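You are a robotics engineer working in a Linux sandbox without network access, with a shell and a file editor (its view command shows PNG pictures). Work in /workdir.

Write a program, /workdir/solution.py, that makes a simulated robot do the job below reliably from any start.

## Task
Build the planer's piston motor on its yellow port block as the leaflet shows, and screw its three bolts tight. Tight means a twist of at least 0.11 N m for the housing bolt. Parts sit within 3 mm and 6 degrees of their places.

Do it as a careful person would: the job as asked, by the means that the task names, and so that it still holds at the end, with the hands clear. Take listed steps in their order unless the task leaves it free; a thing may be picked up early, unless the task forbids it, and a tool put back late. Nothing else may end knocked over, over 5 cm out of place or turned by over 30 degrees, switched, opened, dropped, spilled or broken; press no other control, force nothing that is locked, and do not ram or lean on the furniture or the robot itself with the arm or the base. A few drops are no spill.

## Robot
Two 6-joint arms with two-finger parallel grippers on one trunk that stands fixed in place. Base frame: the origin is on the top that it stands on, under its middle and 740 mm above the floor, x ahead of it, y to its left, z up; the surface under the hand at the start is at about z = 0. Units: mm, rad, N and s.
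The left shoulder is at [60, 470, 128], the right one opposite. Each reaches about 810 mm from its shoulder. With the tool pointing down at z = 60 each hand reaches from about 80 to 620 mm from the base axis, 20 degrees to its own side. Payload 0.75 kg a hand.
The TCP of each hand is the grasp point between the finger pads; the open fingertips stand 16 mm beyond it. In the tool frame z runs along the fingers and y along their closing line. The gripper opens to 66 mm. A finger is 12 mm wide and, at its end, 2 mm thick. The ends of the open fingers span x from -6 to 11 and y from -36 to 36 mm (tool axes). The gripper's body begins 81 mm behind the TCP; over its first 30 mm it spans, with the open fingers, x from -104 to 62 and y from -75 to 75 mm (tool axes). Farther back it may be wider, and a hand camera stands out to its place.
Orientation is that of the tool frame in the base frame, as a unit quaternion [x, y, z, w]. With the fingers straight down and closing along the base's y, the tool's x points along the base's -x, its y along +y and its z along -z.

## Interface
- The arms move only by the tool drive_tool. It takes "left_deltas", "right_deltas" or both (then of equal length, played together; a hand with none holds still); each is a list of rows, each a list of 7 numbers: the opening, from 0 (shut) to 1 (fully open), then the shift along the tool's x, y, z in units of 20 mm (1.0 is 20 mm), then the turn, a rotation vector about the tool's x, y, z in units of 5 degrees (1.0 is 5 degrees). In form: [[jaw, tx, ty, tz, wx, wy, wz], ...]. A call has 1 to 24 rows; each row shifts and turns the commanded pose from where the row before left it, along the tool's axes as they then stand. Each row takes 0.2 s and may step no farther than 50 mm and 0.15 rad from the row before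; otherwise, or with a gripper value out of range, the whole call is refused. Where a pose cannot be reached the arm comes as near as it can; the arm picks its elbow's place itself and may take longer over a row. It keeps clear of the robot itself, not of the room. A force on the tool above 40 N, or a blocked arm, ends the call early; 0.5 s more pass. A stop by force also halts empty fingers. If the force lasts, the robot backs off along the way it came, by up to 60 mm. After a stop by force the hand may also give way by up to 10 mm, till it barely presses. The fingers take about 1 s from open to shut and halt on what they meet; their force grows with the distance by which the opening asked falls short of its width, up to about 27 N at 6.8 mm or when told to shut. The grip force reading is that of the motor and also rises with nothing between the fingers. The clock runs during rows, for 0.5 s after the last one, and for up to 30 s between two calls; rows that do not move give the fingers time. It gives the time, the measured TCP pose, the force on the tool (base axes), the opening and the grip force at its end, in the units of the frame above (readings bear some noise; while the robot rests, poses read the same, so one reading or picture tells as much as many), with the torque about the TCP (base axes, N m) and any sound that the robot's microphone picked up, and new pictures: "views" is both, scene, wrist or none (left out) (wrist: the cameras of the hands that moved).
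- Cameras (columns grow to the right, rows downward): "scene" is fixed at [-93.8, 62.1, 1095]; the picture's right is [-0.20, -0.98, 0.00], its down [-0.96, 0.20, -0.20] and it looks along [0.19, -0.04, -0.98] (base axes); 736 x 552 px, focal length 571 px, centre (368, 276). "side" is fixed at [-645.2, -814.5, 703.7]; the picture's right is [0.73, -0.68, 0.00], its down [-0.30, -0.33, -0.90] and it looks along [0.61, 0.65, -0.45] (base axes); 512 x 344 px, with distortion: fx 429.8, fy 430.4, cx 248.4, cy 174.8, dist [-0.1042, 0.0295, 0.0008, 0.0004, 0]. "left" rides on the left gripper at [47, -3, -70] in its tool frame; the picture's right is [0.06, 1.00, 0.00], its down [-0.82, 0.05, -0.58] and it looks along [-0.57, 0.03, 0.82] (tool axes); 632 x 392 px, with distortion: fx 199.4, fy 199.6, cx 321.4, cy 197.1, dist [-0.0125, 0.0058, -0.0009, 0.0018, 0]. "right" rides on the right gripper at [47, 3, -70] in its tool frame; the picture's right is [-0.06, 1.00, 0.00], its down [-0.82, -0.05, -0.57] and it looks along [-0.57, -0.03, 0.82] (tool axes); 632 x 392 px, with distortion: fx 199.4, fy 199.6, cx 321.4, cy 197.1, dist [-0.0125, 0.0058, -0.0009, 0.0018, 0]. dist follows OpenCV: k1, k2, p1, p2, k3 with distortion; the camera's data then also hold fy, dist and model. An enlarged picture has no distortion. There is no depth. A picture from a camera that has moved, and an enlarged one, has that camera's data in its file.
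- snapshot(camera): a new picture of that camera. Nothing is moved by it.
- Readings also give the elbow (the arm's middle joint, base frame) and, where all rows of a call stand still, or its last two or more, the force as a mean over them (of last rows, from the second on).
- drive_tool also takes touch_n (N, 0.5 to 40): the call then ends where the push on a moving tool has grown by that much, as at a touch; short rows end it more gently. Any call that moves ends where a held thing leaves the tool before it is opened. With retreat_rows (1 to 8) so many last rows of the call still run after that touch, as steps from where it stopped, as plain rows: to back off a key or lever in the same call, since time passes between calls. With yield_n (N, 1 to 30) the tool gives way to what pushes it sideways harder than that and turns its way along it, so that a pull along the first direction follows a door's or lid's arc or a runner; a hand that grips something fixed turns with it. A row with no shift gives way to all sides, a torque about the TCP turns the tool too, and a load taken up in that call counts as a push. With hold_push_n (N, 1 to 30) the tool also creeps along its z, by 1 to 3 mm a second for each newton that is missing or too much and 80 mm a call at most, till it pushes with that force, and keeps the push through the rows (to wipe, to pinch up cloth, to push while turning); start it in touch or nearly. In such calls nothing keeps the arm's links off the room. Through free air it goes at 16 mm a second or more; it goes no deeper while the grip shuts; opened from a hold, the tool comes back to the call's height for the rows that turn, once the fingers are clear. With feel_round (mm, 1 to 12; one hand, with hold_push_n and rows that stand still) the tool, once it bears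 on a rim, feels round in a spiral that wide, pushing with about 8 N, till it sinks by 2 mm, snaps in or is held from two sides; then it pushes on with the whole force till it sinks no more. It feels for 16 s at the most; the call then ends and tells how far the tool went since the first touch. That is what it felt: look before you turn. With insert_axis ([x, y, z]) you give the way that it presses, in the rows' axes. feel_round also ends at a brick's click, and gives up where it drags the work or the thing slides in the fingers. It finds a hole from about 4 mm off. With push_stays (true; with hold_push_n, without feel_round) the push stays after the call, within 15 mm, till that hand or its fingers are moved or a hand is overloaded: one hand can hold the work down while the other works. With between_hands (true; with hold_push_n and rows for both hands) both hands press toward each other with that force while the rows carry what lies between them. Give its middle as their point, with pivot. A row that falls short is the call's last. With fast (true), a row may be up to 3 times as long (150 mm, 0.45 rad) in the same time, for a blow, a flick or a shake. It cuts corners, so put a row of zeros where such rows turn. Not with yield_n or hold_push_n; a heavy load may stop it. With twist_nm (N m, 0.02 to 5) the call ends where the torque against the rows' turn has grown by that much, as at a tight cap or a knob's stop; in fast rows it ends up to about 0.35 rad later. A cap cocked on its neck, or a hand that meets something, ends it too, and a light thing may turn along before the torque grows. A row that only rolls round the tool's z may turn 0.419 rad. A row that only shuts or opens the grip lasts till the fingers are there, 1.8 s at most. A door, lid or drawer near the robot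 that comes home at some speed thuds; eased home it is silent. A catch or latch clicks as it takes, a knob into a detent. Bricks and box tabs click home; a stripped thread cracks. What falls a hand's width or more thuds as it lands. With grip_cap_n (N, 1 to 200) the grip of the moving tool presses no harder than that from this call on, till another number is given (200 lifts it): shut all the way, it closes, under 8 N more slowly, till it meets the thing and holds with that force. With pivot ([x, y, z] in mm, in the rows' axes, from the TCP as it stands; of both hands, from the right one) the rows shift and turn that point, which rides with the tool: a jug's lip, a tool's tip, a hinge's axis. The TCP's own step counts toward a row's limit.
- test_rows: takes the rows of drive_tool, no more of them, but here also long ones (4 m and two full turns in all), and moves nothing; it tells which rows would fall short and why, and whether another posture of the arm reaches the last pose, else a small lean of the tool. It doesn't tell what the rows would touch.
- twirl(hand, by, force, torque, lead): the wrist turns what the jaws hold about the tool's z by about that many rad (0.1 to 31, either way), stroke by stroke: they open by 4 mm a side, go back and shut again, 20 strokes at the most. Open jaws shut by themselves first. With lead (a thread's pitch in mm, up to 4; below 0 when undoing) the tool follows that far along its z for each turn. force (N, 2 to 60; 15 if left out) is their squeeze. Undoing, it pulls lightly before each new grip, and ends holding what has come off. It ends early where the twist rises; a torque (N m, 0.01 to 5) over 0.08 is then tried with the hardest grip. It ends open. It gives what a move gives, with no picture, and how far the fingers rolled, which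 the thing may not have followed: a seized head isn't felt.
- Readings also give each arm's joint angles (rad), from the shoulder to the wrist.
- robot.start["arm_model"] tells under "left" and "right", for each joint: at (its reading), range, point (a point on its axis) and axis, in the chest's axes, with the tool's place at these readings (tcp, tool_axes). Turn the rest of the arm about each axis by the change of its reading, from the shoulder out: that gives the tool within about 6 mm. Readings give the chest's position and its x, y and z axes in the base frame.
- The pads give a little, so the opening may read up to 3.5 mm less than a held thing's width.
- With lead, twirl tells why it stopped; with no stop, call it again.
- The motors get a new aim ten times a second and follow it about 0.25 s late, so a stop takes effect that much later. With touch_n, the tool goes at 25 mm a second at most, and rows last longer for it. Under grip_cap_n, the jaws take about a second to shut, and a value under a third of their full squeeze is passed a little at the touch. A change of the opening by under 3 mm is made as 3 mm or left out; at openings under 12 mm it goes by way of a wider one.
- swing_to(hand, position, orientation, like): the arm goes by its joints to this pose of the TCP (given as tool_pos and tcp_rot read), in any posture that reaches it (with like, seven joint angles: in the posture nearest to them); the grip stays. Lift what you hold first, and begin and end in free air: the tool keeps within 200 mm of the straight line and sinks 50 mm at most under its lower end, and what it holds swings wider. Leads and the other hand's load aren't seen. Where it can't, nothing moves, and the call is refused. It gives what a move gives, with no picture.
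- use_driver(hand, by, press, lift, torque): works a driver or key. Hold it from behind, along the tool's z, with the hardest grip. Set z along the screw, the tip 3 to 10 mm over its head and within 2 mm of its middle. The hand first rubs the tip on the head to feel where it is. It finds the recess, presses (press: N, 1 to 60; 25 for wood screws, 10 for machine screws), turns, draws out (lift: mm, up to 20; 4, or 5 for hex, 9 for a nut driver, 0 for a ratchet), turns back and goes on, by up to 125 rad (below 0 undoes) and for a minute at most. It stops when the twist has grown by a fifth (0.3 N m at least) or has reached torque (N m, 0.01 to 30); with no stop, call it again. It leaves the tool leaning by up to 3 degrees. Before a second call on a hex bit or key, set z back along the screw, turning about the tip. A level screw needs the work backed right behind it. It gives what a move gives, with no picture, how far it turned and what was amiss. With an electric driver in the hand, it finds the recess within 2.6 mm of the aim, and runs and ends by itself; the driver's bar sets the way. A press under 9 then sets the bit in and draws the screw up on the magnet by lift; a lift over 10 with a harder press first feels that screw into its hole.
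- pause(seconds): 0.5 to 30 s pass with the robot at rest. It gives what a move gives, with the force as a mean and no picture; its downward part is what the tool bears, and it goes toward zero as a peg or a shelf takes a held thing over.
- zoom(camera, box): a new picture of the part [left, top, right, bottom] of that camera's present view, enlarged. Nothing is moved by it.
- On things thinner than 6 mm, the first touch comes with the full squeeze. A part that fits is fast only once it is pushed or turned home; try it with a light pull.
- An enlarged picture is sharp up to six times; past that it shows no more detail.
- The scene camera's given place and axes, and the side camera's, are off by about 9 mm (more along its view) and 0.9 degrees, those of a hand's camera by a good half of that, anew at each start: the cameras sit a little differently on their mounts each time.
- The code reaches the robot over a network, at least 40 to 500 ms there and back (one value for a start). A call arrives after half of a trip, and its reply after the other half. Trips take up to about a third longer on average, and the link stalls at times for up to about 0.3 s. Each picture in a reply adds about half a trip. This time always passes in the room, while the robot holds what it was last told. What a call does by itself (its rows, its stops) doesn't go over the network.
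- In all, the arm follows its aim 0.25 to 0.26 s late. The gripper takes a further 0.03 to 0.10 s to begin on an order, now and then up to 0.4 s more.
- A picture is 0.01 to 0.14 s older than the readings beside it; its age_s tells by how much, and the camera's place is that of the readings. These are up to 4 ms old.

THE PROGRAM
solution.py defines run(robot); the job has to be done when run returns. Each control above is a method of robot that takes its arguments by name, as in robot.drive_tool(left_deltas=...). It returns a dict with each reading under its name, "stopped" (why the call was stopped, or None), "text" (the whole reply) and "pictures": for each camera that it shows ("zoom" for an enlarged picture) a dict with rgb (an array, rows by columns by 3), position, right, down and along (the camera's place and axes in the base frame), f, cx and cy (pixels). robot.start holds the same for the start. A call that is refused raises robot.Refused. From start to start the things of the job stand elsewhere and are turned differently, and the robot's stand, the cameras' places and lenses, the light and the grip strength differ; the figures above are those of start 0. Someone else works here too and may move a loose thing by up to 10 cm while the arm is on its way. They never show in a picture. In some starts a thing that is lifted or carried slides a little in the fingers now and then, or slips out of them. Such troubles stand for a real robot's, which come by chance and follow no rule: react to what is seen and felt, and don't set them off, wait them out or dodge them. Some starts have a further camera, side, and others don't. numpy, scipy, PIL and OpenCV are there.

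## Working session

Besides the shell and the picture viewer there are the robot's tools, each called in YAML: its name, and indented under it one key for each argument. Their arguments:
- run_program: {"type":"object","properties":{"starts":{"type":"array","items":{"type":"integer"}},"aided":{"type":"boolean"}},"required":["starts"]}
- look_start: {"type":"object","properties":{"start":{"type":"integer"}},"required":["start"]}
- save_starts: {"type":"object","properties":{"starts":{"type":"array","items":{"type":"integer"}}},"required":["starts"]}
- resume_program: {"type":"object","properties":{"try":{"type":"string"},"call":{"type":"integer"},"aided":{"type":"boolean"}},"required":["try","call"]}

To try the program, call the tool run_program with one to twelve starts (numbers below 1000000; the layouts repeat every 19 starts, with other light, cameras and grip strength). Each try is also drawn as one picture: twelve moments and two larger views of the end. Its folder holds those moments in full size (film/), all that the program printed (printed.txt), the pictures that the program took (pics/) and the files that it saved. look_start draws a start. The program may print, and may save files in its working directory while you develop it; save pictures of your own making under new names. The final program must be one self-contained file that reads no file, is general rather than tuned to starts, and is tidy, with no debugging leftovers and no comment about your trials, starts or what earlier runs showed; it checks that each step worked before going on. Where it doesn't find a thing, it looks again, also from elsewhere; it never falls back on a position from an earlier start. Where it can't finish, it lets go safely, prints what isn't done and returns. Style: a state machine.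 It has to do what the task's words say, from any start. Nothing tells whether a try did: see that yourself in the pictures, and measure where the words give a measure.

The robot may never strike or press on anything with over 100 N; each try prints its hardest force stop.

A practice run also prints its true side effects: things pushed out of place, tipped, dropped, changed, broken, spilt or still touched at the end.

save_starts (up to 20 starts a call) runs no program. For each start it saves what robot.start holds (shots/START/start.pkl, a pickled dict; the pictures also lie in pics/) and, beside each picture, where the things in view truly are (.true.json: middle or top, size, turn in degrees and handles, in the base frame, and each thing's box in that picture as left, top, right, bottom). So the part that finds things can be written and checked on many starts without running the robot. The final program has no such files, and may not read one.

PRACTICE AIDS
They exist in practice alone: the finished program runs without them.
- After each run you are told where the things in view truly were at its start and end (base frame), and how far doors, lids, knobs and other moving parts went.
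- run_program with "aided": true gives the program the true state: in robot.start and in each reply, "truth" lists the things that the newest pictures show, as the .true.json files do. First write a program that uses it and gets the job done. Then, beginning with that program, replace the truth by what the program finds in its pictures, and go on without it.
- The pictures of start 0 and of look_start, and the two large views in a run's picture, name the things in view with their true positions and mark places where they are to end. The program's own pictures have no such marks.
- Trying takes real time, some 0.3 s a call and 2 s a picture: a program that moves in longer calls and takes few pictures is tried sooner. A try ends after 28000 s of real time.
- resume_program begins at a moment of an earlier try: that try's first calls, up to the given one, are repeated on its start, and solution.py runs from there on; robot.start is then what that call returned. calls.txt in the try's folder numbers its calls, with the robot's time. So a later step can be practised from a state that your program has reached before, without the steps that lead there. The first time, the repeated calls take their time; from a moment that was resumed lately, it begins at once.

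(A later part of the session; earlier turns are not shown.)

View /workdir/pics/c1.png

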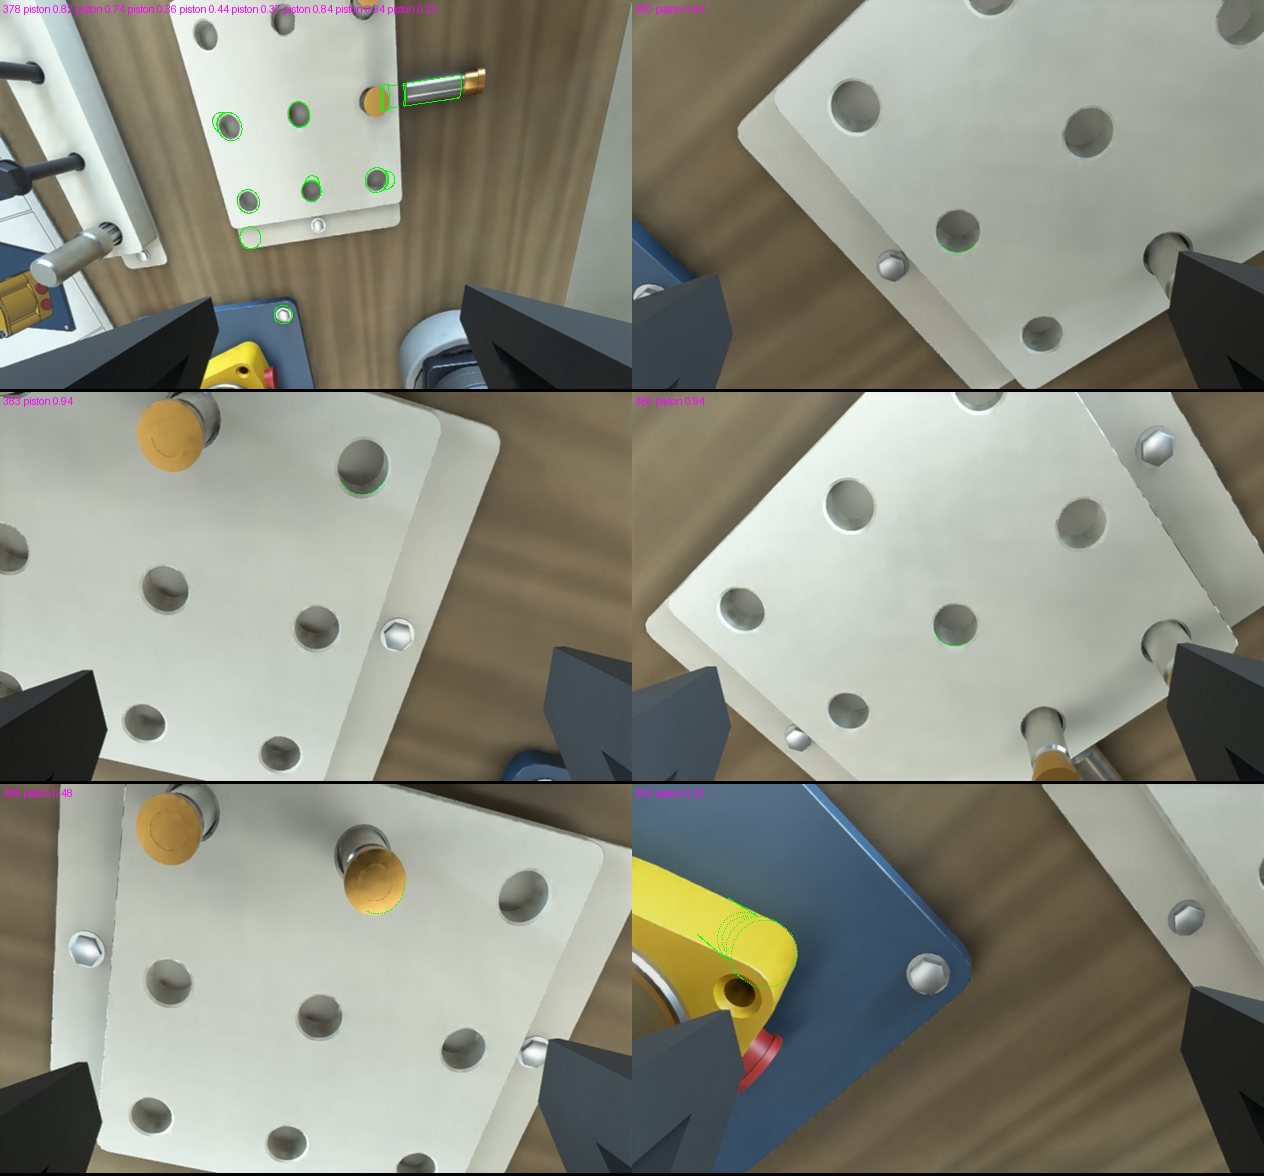

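```bash
cd /workdir; ls; ls dev; wc -l src/*; cat build.sh
```

```text
__pycache__
build.sh
dev
pics
runs
shots
solution.py
src
start0
012_start0.pkl
012_start3.pkl
a1.py
a2.py
a3.py
a4.py
a5.py
a6.py
a7.py
a8.py
a9.py
b1.py
b2.py
b3.py
b4.py
b5.py
b6.py
b7.py
b8.py
base0.py
c1.py
c10.py
c2.py
c3.py
c4.py
c5.py
c6.py
c7.py
c8.py
c9.py
d1.py
d2.py
d3.py
d4.py
d5.py
e1.py
e10.py
e11.py
e12.py
e13.py
e14.py
e15.py
e2.py
e3.py
e4.py
e5.py
e6.py
e7.py
e8.py
e9.py
harness.py
helpers.py
k1.py
kin.py
lib.py
n.sh
plot.py
roll.py
scene0.npz
setup5.py
show.py
src_022
src_025
src_026
sum.py
t_kin.py
t_survey.py
t_up.py
tri.pkl
xn.pkl
yaws.py
  111 src/00_head.py
  143 src/10_shapes.py
   60 src/15_parts.py
  224 src/20_vision.py
   33 src/25_fingers.py
   92 src/30_estimate.py
  256 src/40_arm.py
  149 src/50_sight.py
  225 src/60_hands.py
  155 src/70_fitting.py
  244 src/80_job.py
 1692 total
#!/bin/bash
# usage: build.sh final | build.sh [experiment.py ...]
cd /workdir
if [ "$1" = final ]; then cat src/*.py > solution.py; else cat src/*.py dev/harness.py "$@" > solution.py; fi
python3 -m py_compile solution.py && wc -l solution.py
```

```bash
cd /workdir; cat src/00_head.py src/10_shapes.py src/15_parts.py
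```

```text
"""Builds the piston motor on its port block and tightens the three housing bolts.

Every part is found and followed by fitting a model of its edges to the pictures. The hands are
steered joint by joint, with the joints' friction allowed for, until the held part is seen to stand
over its place. Units: mm, rad and N; poses are 4 x 4 matrices.
"""
import functools

import cv2
import numpy as np
from scipy.spatial.transform import Rotation

DEG = np.pi / 180
UP = np.array([0.0, 0.0, 1.0])
DOWN = np.diag([-1.0, 1.0, -1.0])
OPENING = 66.0
TIP = 18.15


class Trouble(Exception):
    """A step did not go as it should."""


class Lost(Trouble):
    """A thing is nowhere to be seen."""


# ---------------------------------------------------------------------------------------- poses

def pose(position=(0, 0, 0), rotation=None):
    T = np.eye(4)
    T[:3, 3] = position
    if rotation is not None:
        T[:3, :3] = rotation
    return T


def rot(vector):
    return cv2.Rodrigues(np.asarray(vector, float))[0]


def rotvec(R):
    return Rotation.from_matrix(R).as_rotvec()


def upright(x=0.0, y=0.0, z=0.0, yaw=0.0):
    return pose((x, y, z), rot(UP * yaw))


def pointing_down(point, heading, lean=0.0):
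    """A tool pose whose camera faces along `heading`. The fingers point down, and by `lean` ahead."""
    return pose(point, rot(UP * heading) @ DOWN @ rot([0, -lean, 0]))


def raised(T, height):
    return pose(UP * height) @ T


def inv(T):
    return pose(-T[:3, :3].T @ T[:3, 3], T[:3, :3].T)


def apply(T, points):
    return np.asarray(points, float) @ T[:3, :3].T + T[:3, 3]


def moved(T, twist):
    """T shifted by twist[:3] and turned about its own origin by twist[3:], both in outer axes."""
    return pose(T[:3, 3] + twist[:3], rot(twist[3:]) @ T[:3, :3])


def twist_between(A, B):
    """The twist that takes pose A to pose B."""
    return np.r_[B[:3, 3] - A[:3, 3], rotvec(B[:3, :3] @ A[:3, :3].T)]


def spread(T, sigmas):
    """The covariance, in outer axes, of a twist with these spreads along and about T's own axes."""
    axes = np.kron(np.eye(2), T[:3, :3])
    return axes @ np.diag(np.square(sigmas)) @ axes.T


def carried(lever):
    """The matrix that refers a twist to a point `lever` away from its origin."""
    matrix = np.eye(6)
    matrix[:3, 3:] = np.cross(np.eye(3), lever).T
    return matrix


def yaw_of(T):
    return np.arctan2(T[1, 0] - T[0, 1], T[0, 0] + T[1, 1])


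def tilt_of(T):
    return np.arccos(np.clip(T[2, 2], -1, 1))


def distance_across(a, b):
    """The distance between two points as seen from above."""
    return np.hypot(a[0] - b[0], a[1] - b[1])


def wrap(angle, period=2 * np.pi):
    return (angle + period / 2) % period - period / 2


def ring(radius, count, phase=0.0):
    angles = phase + 2 * np.pi * np.arange(count) / count
    return np.c_[radius * np.cos(angles), radius * np.sin(angles)]


# --------------------------------------------------------------------------------------- shapes

def outline(discs, grow, spacing=1.0):
    """Evenly spaced points and outward normals on the convex hull of discs (x, y, radius)."""
    normals = ring(1.0, 720, 0.001)
    owner = np.argmax(normals @ discs[:, :2].T + discs[:, 2], axis=1)
    rim = discs[owner, :2] + normals * (discs[owner, 2:] + grow)
    rim, normals = np.r_[rim, rim[:1]], np.r_[normals, normals[:1]]
    along = np.r_[0, np.cumsum(np.linalg.norm(np.diff(rim, axis=0), axis=1))]
    count = max(12, int(along[-1] / spacing))
    stations = (np.arange(count) + 0.5) * along[-1] / count
    both = np.array([np.interp(stations, along, column) for column in np.c_[rim, normals].T]).T
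    return both[:, :2], both[:, 2:]


def radii_between(profile, z0, z1):
    """The radii of a profile [(radius, z), ...] at the two ends of a slab, or None outside it."""
    for (ra, za), (rb, zb) in zip(profile, profile[1:]):
        if za <= z0 and z1 <= zb and zb > za:
            return [ra + (rb - ra) * (z - za) / (zb - za) for z in (z0, z1)]
    return None


class Solid:
    """An upright solid with round holes.

    Its cross-section is the convex hull of `discs`, grown by the radius that `profile` gives for
    each height. `holes` is a list of (centres, profile). Profiles run from the bottom up; a third
    entry False in a profile's point marks an edge that is too faint to be looked for.
    """

    def __init__(self, profile, holes=(), discs=((0, 0, 0),), spacing=1.0):
        self.discs = np.array(discs, float)
        self.profile = [point[:2] for point in profile]
        self.rims = [(self.discs, point[0], point[1], 1) for point in profile if point[2:] != (False,)]
        bores = []
        for centres, bore in holes:
            centres = np.array(centres, float).reshape(-1, 2)
            bores.append((centres, [point[:2] for point in bore]))
            self.rims += [(np.array([[x, y, 0]]), point[0], point[1], -1)
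                          for point in bore if point[2:] != (False,) for x, y in centres]
        self.spacing, self.top = spacing, self.profile[-1][1]
        self.faces = ring(1.0, 48)
        self.support = (self.faces @ self.discs[:, :2].T + self.discs[:, 2]).max(axis=1)
        levels = sorted({z for _, z in self.profile} | {z for _, bore in bores for _, z in bore})
        self.slabs = []
        for z0, z1 in zip(levels, levels[1:]):
            outer = radii_between(self.profile, z0, z1)
            inner = [(centres, radii_between(bore, z0, z1)) for centres, bore in bores]
            if outer is not None:
                self.slabs.append((z0, z1, outer, [hole for hole in inner if hole[1] is not None]))

    def edges(self):
        """Points on the solid's rims, with the rims' directions there."""
        points, tangents = [np.zeros((0, 3))], [np.zeros((0, 3))]
        for discs, grow, z, _ in self.rims:
            rim, normals = outline(discs, grow, self.spacing)
            points.append(np.c_[rim, np.full(len(rim), z)])
            tangents.append(np.c_[-normals[:, 1], normals[:, 0], np.zeros(len(rim))])
        return np.vstack(points), np.vstack(tangents)

    def skin(self):
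        """A few points all over the outside."""
        return np.array([(x, y, z) for grow, z in self.profile for x, y in outline(self.discs, grow, 12)[0]])

    def limbs(self, eye):
        """Points on the lines where a round solid's sides turn away from the eye."""
        points, tangents = [np.zeros((0, 3))], [np.zeros((0, 3))]
        centre = self.discs[0, :2]
        offset = eye[:2] - centre
        reach, bearing = np.hypot(*offset), np.arctan2(offset[1], offset[0])
        for (ra, za), (rb, zb) in zip(self.profile, self.profile[1:]):
            if len(self.discs) == 1 and ra == rb and zb - za > 2.5 and reach > 1.2 * ra:
                heights = np.arange(za + 0.5, zb - 0.4, self.spacing)
                for angle in bearing + np.arccos(ra / reach) * np.array([-1, 1]):
                    points.append(np.c_[np.tile(centre + ring(ra, 1, angle)[0], (len(heights), 1)), heights])
                    tangents.append(np.tile(UP, (len(heights), 1)))
        return np.vstack(points), np.vstack(tangents)

    def gaps(self, points):
        """How far points lie outside the solid's widest outline."""
        return (points[:, :2] @ self.faces.T - self.support).max(axis=1) - max(radius for radius, _ in self.profile)

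    def hides(self, points, eye, slack):
        """Which points the solid hides from the eye; it counts as thinner all round by `slack`."""
        hidden = np.zeros(len(points), bool)
        rays = eye - points
        rise = np.where(np.abs(rays[:, 2]) < 1e-6, 1e-6, rays[:, 2])
        for z0, z1, outer, holes in self.slabs:
            t = np.clip((np.array([[z0 + 0.02], [z1 - 0.02]]) - points[:, 2]) / rise, 0, 1)
            index = np.flatnonzero((t[0] != t[1]) & ~hidden)
            ends = points[index] + t[:, index, None] * rays[index]
            share = (ends[..., 2] - z0) / (z1 - z0)
            crossed = self._crosses(ends[..., :2], outer[0] + (outer[1] - outer[0]) * share - slack)
            for centres, (ra, rb) in holes:
                gaps = np.linalg.norm(ends[:, :, None, :2] - centres, axis=3)
                crossed &= ~(gaps < (ra + (rb - ra) * share + slack)[..., None]).all(axis=0).any(axis=1)
            hidden[index[crossed]] = True
        return hidden

    def _crosses(self, ends, radii):
        if len(self.discs) == 1:
            a, step = ends[0] - self.discs[0, :2], ends[1] - ends[0]
            s = np.clip(-(a * step).sum(axis=1) / ((step ** 2).sum(axis=1) + 1e-9), 0, 1)
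            return np.any([np.linalg.norm(a + u[:, None] * step, axis=1) < radii[0] + u * (radii[1] - radii[0])
                           for u in (s, 0 * s, 0 * s + 1)], axis=0)
        a, b = ends @ self.faces.T - self.support - radii[..., None]
        s = a / np.where(a == b, 1e-9, a - b)
        enter = np.where(a > 0, np.where(b > 0, 2, s), 0).max(axis=1)
        leave = np.where((b > 0) & (a <= 0), s, 1).min(axis=1)
        return enter < leave


class Shape:
    """A rigid thing made of solids. It looks the same after a turn by `period` about its z.

    `lines` lists further edges, each as a row of points.
    """

    def __init__(self, name, solids, period=0.0, lines=()):
        self.name, self.solids, self.period = name, solids, period
        edges = [solid.edges() for solid in solids]
        for line in lines:
            steps = np.gradient(line, axis=0)
            edges.append((line, steps / np.linalg.norm(steps, axis=1, keepdims=True)))
        self.points, self.tangents = map(np.vstack, zip(*edges))
        self.skin = np.vstack([solid.skin() for solid in solids])
        self.height = max(solid.top for solid in solids)
        self.middle = UP * self.height / 2
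        self.radius = np.hypot(*self.points[:, :2].T).max()

    def box(self, T, margin):
        """Points that enclose the shape at the pose T."""
        return apply(T, [(x, y, z) for x, y in ring(self.radius + margin, 12) for z in (0, self.height)])

    def contours(self, eye):
        parts = [(self.points, self.tangents)] + [solid.limbs(eye) for solid in self.solids]
        return map(np.vstack, zip(*parts))

    def hides(self, points, eye, slack):
        return np.any([solid.hides(points, eye, slack) for solid in self.solids], axis=0)


AXIS = (0, 0)
LUGS = ring(47, 3)
BORES = ring(21.5, 9)
FLANGE = [(x, y, 10) for x, y in LUGS] + [(0, 0, 40)]
WASHERS = [(x, y) for x in (-63, 63) for y in (-73, 73)]
PINS = [(-24, 0), (24, 0)]
BLOCK = Shape("port block", [
    Solid([(0, 0), (0, 10)], discs=[(x, y, 8) for x in (-67, 67) for y in (-77, 77)], spacing=2),
    *[Solid([(6.85, 10, False), (6.85, 11.3)], discs=[(x, y, 0)]) for x, y in WASHERS],
    Solid([(0, 10), (0, 44)], [(LUGS, [(4.1, 20, False), (4.1, 41.8), (6.4, 44)])], FLANGE),
    Solid([(32, 44), (32, 46.8), (30.8, 48)]),
    Solid([(10, 48), (10, 57.5), (8.5, 59)], [(AXIS, [(5.4, 48, False), (5.4, 57.5), (6.85, 59)])]),
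    *[Solid([(2, 48), (2, 51, False), (0.5, 53, False)], discs=[(x, y, 0)], spacing=0.7) for x, y in PINS],
], 2 * np.pi)
VALVE = Shape("valve plate", [Solid([(29.5, 0), (29.5, 4.65, False), (29.15, 5)], [
    (AXIS, [(10.35, 0), (10.35, 3.8), (11.55, 5)]), (PINS, [(2.65, 0), (2.65, 3.8), (3.85, 5)])])], np.pi,
    [np.c_[ring(radius, 136, phase)[:35], np.full(35, 5)] for radius in (19, 23.9) for phase in (45 * DEG, 225 * DEG)])
BARREL = Shape("cylinder barrel", [
    Solid([(30, 0), (30, 39.8, False), (29.8, 40)], [(BORES, [(6.2, 5, False), (6.2, 39.2), (7, 40)])]),
    Solid([(10, 40), (10, 47.1), (9.1, 48)], [(AXIS, [(7.3, 40, False), (7.3, 47), (8.3, 48)])])], 40 * DEG)
GUIDE = Shape("ball guide", [Solid([(14.5, 0), (14.5, 7.6), (14.1, 8), (12.55, 8), (12.3, 11, False), (11.2, 14)],
                                   [(AXIS, [(11.3, 0, False), (10.35, 1), (10.35, 14)])], spacing=0.6)])
RETAINER = Shape("piston retainer", [Solid([(30, 0), (30, 3.65, False), (29.65, 4)], [
    (AXIS, [(13, 0), (13, 4)]), (BORES, [(6.57, 0), (6.57, 4)])])], 40 * DEG)
PISTON = Shape("piston", [Solid([(6, 0), (6, 34.6), (5.2, 35.4), (5.2, 36.3, False), (5.9, 39, False),
                                 (5.9, 45, False), (7, 45), (7, 49)], spacing=0.5)])
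ROTOR = Shape("retainer with its pistons", RETAINER.solids + [
    Solid([(7, 4), (7, 8)], discs=[(x, y, 0)], spacing=0.8) for x, y in BORES], 40 * DEG)
SHAFT = Shape("drive shaft", [Solid([(5, 0), (5, 15, False), (5.8, 15, False), (5.8, 22, False), (7.2, 24, False),
                                     (7.2, 46.5, False), (9.5, 46.5), (9.5, 60), (8, 61.5), (8, 105.5), (6.5, 107)],
                                    spacing=0.6)])
THRUST = Shape("thrust plate", [Solid([(29.5, 0), (29.5, 4.65, False), (29.15, 5)],
                                      [(AXIS, [(9.95, 0), (9.95, 3.8), (11.15, 5)])])])
HOUSING = Shape("motor housing", [
    Solid([(36.4, 0), (36.4, 72, False)]),
    *[Solid([(10, 0), (10, 72, False)], discs=[(x, y, 0)]) for x, y in LUGS],
    Solid([(0, 72), (0, 79.8, False), (-0.2, 80)], [(LUGS, [(4.5, 72, False), (4.5, 78.8), (5.8, 80)])], FLANGE),
    Solid([(15.1, 80), (15.1, 98)], [(AXIS, [(8.8, 80, False), (8.8, 98)])])], 120 * DEG)
HEXAGON = np.c_[ring(1, 6, 30 * DEG), np.zeros(6)]
BOLT = Shape("housing bolt", [
    Solid([(2.8, 0, False), (3.9, 2.7), (3.9, 88.5, False), (8.5, 88.5), (8.5, 90.5)], spacing=0.6),
    Solid([(0, 90.5), (0, 98.7)], discs=7.5 * HEXAGON, spacing=0.5),
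    Solid([(0, 98.7, False), (0, 100)], discs=6.55 * HEXAGON, spacing=0.5),
], 60 * DEG, [np.linspace(corner + 91 * UP, corner + 98.3 * UP, 14) for corner in 7.5 * HEXAGON])

TRAY_HOLES = [(x, y) for x in (-46, 0, 46) for y in (-46, 0, 46)]
TRAY = Shape("piston tray", [
    Solid([(0, 0, False), (0, 4)], discs=[(x, y, 5) for x in (-58, 58) for y in (-78, 78)], spacing=2),
    Solid([(0, 4, False), (0, 18.3)], [(TRAY_HOLES, [(7.4, 4, False), (7.4, 18.3)])],
          [(x, y, 4) for x in (-59, 59) for y in (-59, 59)], spacing=1.5)], np.pi)
SHAFT_HOLE = (0, 69)
BOLT_HOLES = [(0, 23), (0, -23), (0, -69)]
STAND = Shape("bolt stand", [
    Solid([(0, 0, False), (0, 4)], discs=[(x, y, 5) for x in (-13, 13) for y in (-100, 100)], spacing=1.5),
    Solid([(0, 4, False), (0, 34)], [(SHAFT_HOLE, [(8.2, 4, False), (8.2, 34)]), (BOLT_HOLES, [(5.1, 4, False), (5.1, 34)])],
          [(x, y, 4) for x in (-14, 14) for y in (-81, 81)], spacing=1.5)], 2 * np.pi)
RAIL_TOP = 13.0
DISCS = {BARREL: 40, RETAINER: 4, VALVE: 5, THRUST: 5}
RODS = (PISTON, SHAFT, BOLT)
WEIGHTS = {BARREL: 3.5, HOUSING: 3.0, SHAFT: 1.3, VALVE: 0.9, THRUST: 0.9}
```

```bash
cd /workdir; cat src/20_vision.py src/25_fingers.py src/30_estimate.py
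```

```text
# --------------------------------------------------------------------------------------- vision

class View:
    """A picture without distortion. `mask` marks the pixels that the fingers cover."""

    def __init__(self, picture):
        self.rgb = picture["rgb"]
        self.f = picture["f"]
        self.centre = np.array([picture["cx"], picture["cy"]]) - 0.5
        axes = np.array([picture["right"], picture["down"], picture["along"]], float).T
        self.given = pose(picture["position"], Rotation.from_matrix(axes).as_matrix())
        self.image = cv2.GaussianBlur(32 * np.sqrt(self.rgb.astype(np.float32) + 16), (0, 0), 0.8)
        self.mask = np.zeros(self.rgb.shape[:2], np.uint8)

    def project(self, points):
        """Pixels of points given in the camera's frame."""
        return self.f * points[..., :2] / np.maximum(points[..., 2:], 1.0) + self.centre

    def shows(self, pixels, border=3):
        height, width = self.mask.shape
        u, v = np.round(pixels).astype(int).T
        inside = (u >= border) & (u < width - border) & (v >= border) & (v < height - border)
        inside[inside] = self.mask[v[inside], u[inside]] == 0
        return inside

    def sample(self, image, pixels):
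        u, v = (np.ascontiguousarray(pixels[..., i], np.float32) for i in (0, 1))
        return cv2.remap(image, u, v, cv2.INTER_LINEAR, borderMode=cv2.BORDER_REPLICATE)

    def normals(self, points, tangents):
        """Pixels of edge points, and the edges' normals in the picture."""
        pixels = self.project(points)
        step = self.project(points + 0.01 * tangents) - pixels
        step /= np.linalg.norm(step, axis=1, keepdims=True) + 1e-12
        return pixels, np.c_[step[:, 1], -step[:, 0]]

    def crossings(self, pixels, normals, reach):
        """Offsets and strengths (0 to 1) of the picture's edges that cross the given normals."""
        offsets = np.arange(-reach - 2, reach + 3, dtype=float)
        along = np.c_[-normals[:, 1], normals[:, 0]]
        line = pixels[:, None] + offsets[:, None] * normals[:, None]
        left, middle, right = (self.sample(self.image, line + k * along[:, None]) for k in (-1.2, 0, 1.2))
        smooth = (left + middle + right) / 3
        slope = np.linalg.norm(smooth[:, 2:] - smooth[:, :-2], axis=2) / 2
        askew = np.linalg.norm(right - left, axis=2)[:, 2:-2] / 2.4
        before, here, after = slope[:, :-2], slope[:, 1:-1], slope[:, 2:]
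        peak = (here > before) & (here >= after)
        shift = np.where(peak, 0.5 * (before - after) / np.minimum(before - 2 * here + after, -1e-6), 0)
        clear = np.maximum(here - 1.5 * askew, 0)
        return offsets[2:-2] + shift, np.where(peak, clear ** 2 / (clear ** 2 + 12.0 ** 2), 0)


def visible_edges(view, shape, T, others=()):
    """The shape's edge points that the view shows, with their directions, in the camera's frame.

    T is its pose in that frame. `others` lists what may hide it, as (shape, pose less T's position).
    """
    points, tangents = shape.contours(inv(T)[:3, 3])
    points, tangents = apply(T, points), tangents @ T[:3, :3].T
    keep = np.flatnonzero((points[:, 2] > 10) & view.shows(view.project(points)))
    screens = [(screen, pose(T[:3, 3]) @ place, -1.0) for screen, place in others]
    for screen, place, slack in screens + [(shape, T, 0.12)]:
        back = inv(place)
        keep = keep[~screen.hides(apply(back, points[keep]), back[:3, 3], slack)]
    return points[keep], tangents[keep]


class Fit:
    """A pose in the camera's frame, and what the picture tells of it.

    `support` (0 to 1) is how well the picture bears it out; `merit` is that less a toll for
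    straying from where it was expected.
    """

    def __init__(self, T, support=0.0, merit=0.0, information=np.zeros((6, 6))):
        self.T, self.support, self.merit, self.information = T, support, merit, information


def pixel_jacobian(view, points, normals, origin):
    """How edge points move along their normals under a twist about `origin`."""
    scale = view.f / points[:, 2:]
    pull = scale * np.c_[normals, -(normals * points[:, :2]).sum(axis=1) / points[:, 2]]
    return np.c_[pull, np.cross(points - origin, pull)]


def fit_edges(view, shape, T, prior, doubt, others, blur):
    """Refines a pose T whose edges may be off by `blur` pixels. `doubt` is the prior's covariance."""
    stiffness = np.linalg.inv(doubt)
    for stage, sigma in enumerate([s for s in (8, 5, 3, 2, 1.4) if s <= blur] + [1.0, 0.8]):
        if stage % 2 == 0:
            points, tangents = visible_edges(view, shape, T, others)
            if len(points) < 12:
                return Fit(prior)
            local, local_tangents = apply(inv(T), points), tangents @ T[:3, :3]
        anchors, normals = view.normals(apply(T, local), local_tangents @ T[:3, :3].T)
        offsets, strengths = view.crossings(anchors, normals, int(2.5 * sigma + 2))
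        for _ in range(6):
            points = apply(T, local)
            gaps = offsets - ((view.project(points) - anchors) * normals).sum(axis=1)[:, None]
            votes = strengths * np.exp(-0.5 * (gaps / sigma) ** 2)
            total = votes.sum(axis=1)
            pulls = (votes * gaps).sum(axis=1) / (total + 1e-9)
            weights = total / (total + 0.25) / (6 * sigma ** 2)
            J = pixel_jacobian(view, points, normals, T[:3, 3])
            information = J.T @ (J * weights[:, None])
            T = moved(T, np.linalg.solve(information + stiffness,
                                         J.T @ (weights * pulls) + stiffness @ twist_between(T, prior)))
    support, stray = votes.max(axis=1).mean(), twist_between(prior, T)
    return Fit(T, support, support - 0.004 * stray @ stiffness @ stray, information)


def shift_search(view, points, tangents, reach):
    """The turn about the camera, by up to `reach` pixels, that lays edge points best on the picture's edges."""
    pixels, normals = view.normals(points, tangents)
    scale = min(1.0, 24 / reach)
    reach = int(np.ceil(reach * scale))
    field = edge_field(cv2.resize(view.image, None, fx=scale, fy=scale, interpolation=cv2.INTER_AREA))
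    field = cv2.copyMakeBorder(field, *[reach + 1] * 4, cv2.BORDER_CONSTANT, value=0)
    u, v = np.round((pixels + 0.5) * scale - 0.5).astype(int).T + 1
    template = np.zeros((np.ptp(v) + 1, np.ptp(u) + 1, 2), np.float32)
    np.add.at(template, (v - v.min(), u - u.min()), doubled(normals))
    window = field[v.min():v.max() + 2 * reach + 1, u.min():u.max() + 2 * reach + 1]
    shift = (np.array(cv2.minMaxLoc(cv2.matchTemplate(window, template, cv2.TM_CCORR))[3]) - reach) / scale
    middle = pixels.mean(axis=0) - view.centre
    a, b = (np.r_[p, view.f] / np.linalg.norm(np.r_[p, view.f]) for p in (middle, middle + shift))
    return rot(np.cross(a, b))


def locate(view, shape, prior, doubt, others=()):
    """Fits a shape that is expected at `prior`, searching as widely as the covariance `doubt` asks."""
    points, tangents = visible_edges(view, shape, prior, others)
    if len(points) < 12:
        return Fit(prior)
    J = pixel_jacobian(view, points, view.normals(points, tangents)[1], prior[:3, 3])
    blur = np.sqrt(((J @ doubt) * J).sum(axis=1).max())
    axis = prior[:3, 2]
    swing = min(2 * np.sqrt(axis @ doubt[3:, 3:] @ axis), shape.period / 2)
    count = int(swing * shape.radius / 3 + 0.5)
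    fits = []
    for yaw in np.arange(-count, count + 1) * swing / (count + 0.5):
        T = prior @ upright(yaw=yaw)
        fits.append(fit_edges(view, shape, T, prior, doubt, others, min(blur + 1, 3)))
        points, tangents = visible_edges(view, shape, T, others)
        if blur > 3 and len(points) >= 12:
            turn = shift_search(view, points, tangents, 2.5 * blur)
            T = pose(turn @ T[:3, 3], (turn if blur > 25 else np.eye(3)) @ T[:3, :3])
            fits.append(fit_edges(view, shape, T, prior, doubt, others, 2 + blur / 4))
    return max(fits, key=lambda fit: fit.merit)


def doubled(directions):
    """Directions as vectors at twice their angle, so that opposite ones are alike."""
    x, y = directions[..., 0], directions[..., 1]
    return np.stack([x * x - y * y, 2 * x * y], axis=-1)


def edge_field(image, soften=1.0):
    """Each pixel's edge direction as a doubled vector, of length near 1 on a clear edge."""
    slopes = np.stack([cv2.Sobel(image, cv2.CV_32F, 1, 0), cv2.Sobel(image, cv2.CV_32F, 0, 1)], axis=-1) / 8
    field = doubled(slopes).sum(axis=2) / ((slopes ** 2).sum(axis=(2, 3)) + 14.0 ** 2)[..., None]
    return cv2.GaussianBlur(field.astype(np.float32), (0, 0), soften)


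def attitudes(shape, floors, tilts, step):
    """Poses of a shape that rests on a floor with its middle over the origin, `step` mm apart at its ends."""
    poses = []
    for tilt in tilts:
        lever = max(shape.height * np.sin(tilt), shape.radius) / 2 if tilt else shape.radius
        for yaw in np.arange(0, (2 * np.pi if tilt else shape.period) + 1e-6, step / lever):
            T = pose(rotation=rot(UP * yaw) @ rot([0, tilt, 0])) @ pose(-shape.middle)
            poses += [raised(T, floor - apply(T, shape.skin)[:, 2].min()) for floor in floors]
    return poses


def flattened(shape, T, eye):
    """A shape's visible edges, cast from the eye onto the nearest of a few levels.

    Gives the points there, and their doubled directions, which are short where an edge is seen end-on.
    """
    local = apply(inv(T), eye)
    points, tangents = shape.contours(local)
    shown = ~shape.hides(points, local, 0.12)
    points, tangents = apply(T, points[shown]), tangents[shown] @ T[:3, :3].T
    rays = (eye - points) / (eye - points)[:, 2:]
    points = points + rays * (np.round(points[:, 2:] / 6) * 6 - points[:, 2:])
    tangents = tangents - rays * tangents[:, 2:]
    lengths = np.linalg.norm(tangents, axis=1, keepdims=True) + 1e-9
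    return np.round(points, 3), doubled(tangents / lengths) * np.minimum(lengths, 1)


def plan_search(view, camera, shape, floors, tilts, area, count):
    """The `count` places in an area (x0, y0, x1, y1) where a shape matches the picture best, as (score, pose)."""
    cell = np.clip(max(shape.radius, shape.height / 2) / 28, 1.0, 2.5)
    eye = camera[:3, 3] - np.array([area[0] + area[2], area[1] + area[3], 0]) / 2
    margin = int((max(shape.radius, shape.height / 2 * any(tilts)) + 12) / cell)
    xs, ys = (area[i] + cell * np.arange(-margin, int((area[i + 2] - area[i]) / cell) + margin + 1) for i in (0, 1))
    grid = np.stack(np.meshgrid(xs, ys), axis=-1)
    image = cv2.GaussianBlur(view.image, (0, 0), max(0.3, 0.4 * cell * view.f / np.linalg.norm(eye)))

    @functools.lru_cache(None)
    def field(z):
        pixels = view.project(apply(inv(camera), np.dstack([grid, np.full(grid.shape[:2], z)])))
        return edge_field(view.sample(image, pixels)) * view.shows(pixels.reshape(-1, 2)).reshape(*grid.shape[:2], 1)

    poses = attitudes(shape, floors, tilts, 2 * cell)
    height, width = len(ys) - 2 * margin, len(xs) - 2 * margin
    best, owner = np.full((height, width), -1.0), 0
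    for index, T in enumerate(poses):
        points, directions = flattened(shape, T, eye)
        cells, score = np.clip(np.round(points[:, :2] / cell).astype(int) + margin, 0, 2 * margin), 0
        for z in np.unique(points[:, 2]):
            u, v = cells[points[:, 2] == z].T
            template = np.zeros((np.ptp(v) + 1, np.ptp(u) + 1, 2), np.float32)
            np.add.at(template, (v - v.min(), u - u.min()), -directions[points[:, 2] == z])
            window = field(z)[v.min():v.max() + height, u.min():u.max() + width]
            score = score + cv2.matchTemplate(window, template, cv2.TM_CCORR)
        score = score / np.sqrt(np.linalg.norm(directions, axis=1).sum())
        best, owner = np.maximum(best, score), np.where(score > best, index, owner)
    places = []
    for _ in range(count):
        v, u = np.unravel_index(best.argmax(), best.shape)
        places.append((best[v, u], pose((xs[u + margin], ys[v + margin], 0)) @ poses[owner[v, u]]))
        cv2.circle(best, (int(u), int(v)), int(15 / cell), -1.0, -1)
    return places


class Fingers:
    """The edges of a gripper's two fingers at one opening, in the tool frame."""

    period, radius = 0.0, 40.0
    NEAR, FAR, OUTER = np.array([[0.194, 0.105, -1], [-0.353, 0.098, -1], [0.198, 0.453, -1]])

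    def __init__(self, width):
        near, far = np.array([7.8, width / 2 - 0.05, TIP]), np.array([-2.25, width / 2 - 0.05, TIP])
        outer = near + [0, 1.55, 0]
        lines = [(near, far, 24), (near, outer, 3), (near, near + 45 * self.NEAR, 30),
                 (far, far + 45 * self.FAR, 45), (outer, outer + 45 * self.OUTER, 45)]
        points = np.vstack([np.linspace(a, b, 2 * count + 1)[1::2] for a, b, count in lines])
        tangents = np.vstack([np.tile((b - a) / np.linalg.norm(b - a), (count, 1)) for a, b, count in lines])
        knuckle, root = outer + 58 * self.OUTER, far + 78 * self.FAR
        cover = np.array([far, near, outer, knuckle, knuckle + [0, 90, 0], root + [0, 90, 0], root])
        mirror = np.array([1, -1, 1])
        self.points, self.tangents = np.r_[points, points * mirror], np.r_[tangents, tangents * mirror]
        self.covers = [cover, cover * mirror]

    def contours(self, eye):
        return self.points, self.tangents

    def hides(self, points, eye, slack):
        return np.zeros(len(points), bool)

    def mask(self, view, mount):
        """Marks the fingers in a view from the camera at `mount`."""
        for cover in self.covers:
            corners = np.round(view.project(apply(inv(mount), cover))).astype(np.int32)
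            cv2.fillPoly(view.mask, [corners], 1)
            cv2.polylines(view.mask, [corners], True, 1, int(3 + view.f / 60))


# ------------------------------------------------------------------------------------- estimate

class Thing:
    """A part or a fixture. It rests at `place`, maybe in a `rack`, or is carried by the arm `holder`."""

    def __init__(self, shape, rack=None):
        self.shape, self.rack, self.place, self.holder = shape, rack, None, None

    @property
    def pose(self):
        return self.holder.tool() @ self.holder.grip if self.holder else self.place

    def nudge(self, twist):
        self.place = moved(self.place, twist)

    def source(self):
        """The member whose unknowns set the thing's pose, and how the pose changes with them."""
        if self.holder:
            return self.holder, self.holder.riding(self.holder.grip)[1]
        return self, np.eye(6)

    @property
    def middle(self):
        return apply(self.pose, self.shape.middle)

    def corners(self, margin=0.0):
        return self.shape.box(self.pose, margin)


class SceneCamera:
    name = "scene"

    def __init__(self, robot, estimate):
        self.lens = View(robot.start["pictures"]["scene"])
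        self.pose = self.lens.given
        estimate.reset(self, spread(self.pose, [7, 7, 14, 0.012, 0.012, 0.012]))

    def nudge(self, twist):
        self.pose = moved(self.pose, twist)

    def as_camera(self):
        """The camera's pose, and how that changes with its six unknowns."""
        return self.pose, np.eye(6)


class Estimate:
    """A Kalman filter over six unknowns of each member: a pose, or an arm's joint offsets."""

    def __init__(self):
        self.members, self.P = [], np.zeros((0, 0))

    def span(self, member):
        if member not in self.members:
            self.members.append(member)
            self.P = np.pad(self.P, (0, 6))
        first = 6 * self.members.index(member)
        return slice(first, first + 6)

    def loosen(self, member, covariance):
        span = self.span(member)
        self.P[span, span] += covariance

    def reset(self, member, covariance):
        span = self.span(member)
        self.P[span], self.P[:, span] = 0, 0
        self.P[span, span] = covariance

    def sighting(self, eye, thing):
        """The pose in which a camera should see a thing, its covariance and its derivative."""
        camera, camera_jacobian = eye.as_camera()
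        axes = np.kron(np.eye(2), camera[:3, :3].T)
        H = np.zeros((6, len(self.P)))
        member, jacobian = thing.source()
        H[:, self.span(member)] = axes @ jacobian
        H[:, self.span(eye)] = -axes @ carried(thing.pose[:3, 3] - camera[:3, 3]) @ camera_jacobian
        T = inv(camera) @ thing.pose
        distance = np.linalg.norm(T[:3, 3])
        noise = np.diag(np.r_[[0.0007 * distance] * 3, [0.15 / thing.shape.radius] * 3] ** 2)
        noise[:3, :3] += 0.003 ** 2 * np.outer(T[:3, 3], T[:3, 3])
        return T, H @ self.P @ H.T + noise, H

    def update(self, eye, thing, fit):
        T, doubt, H = self.sighting(eye, thing)
        stiffness = np.linalg.inv(doubt)
        gain = self.P @ H.T @ stiffness
        self.P = self.P - gain @ (doubt - np.linalg.inv(stiffness + fit.information)) @ gain.T
        self.P = (self.P + self.P.T) / 2
        for member, step in zip(self.members, (gain @ twist_between(T, fit.T)).reshape(-1, 6)):
            member.nudge(step)
            self.loosen(member, np.diag((0.03 * step) ** 2))
```

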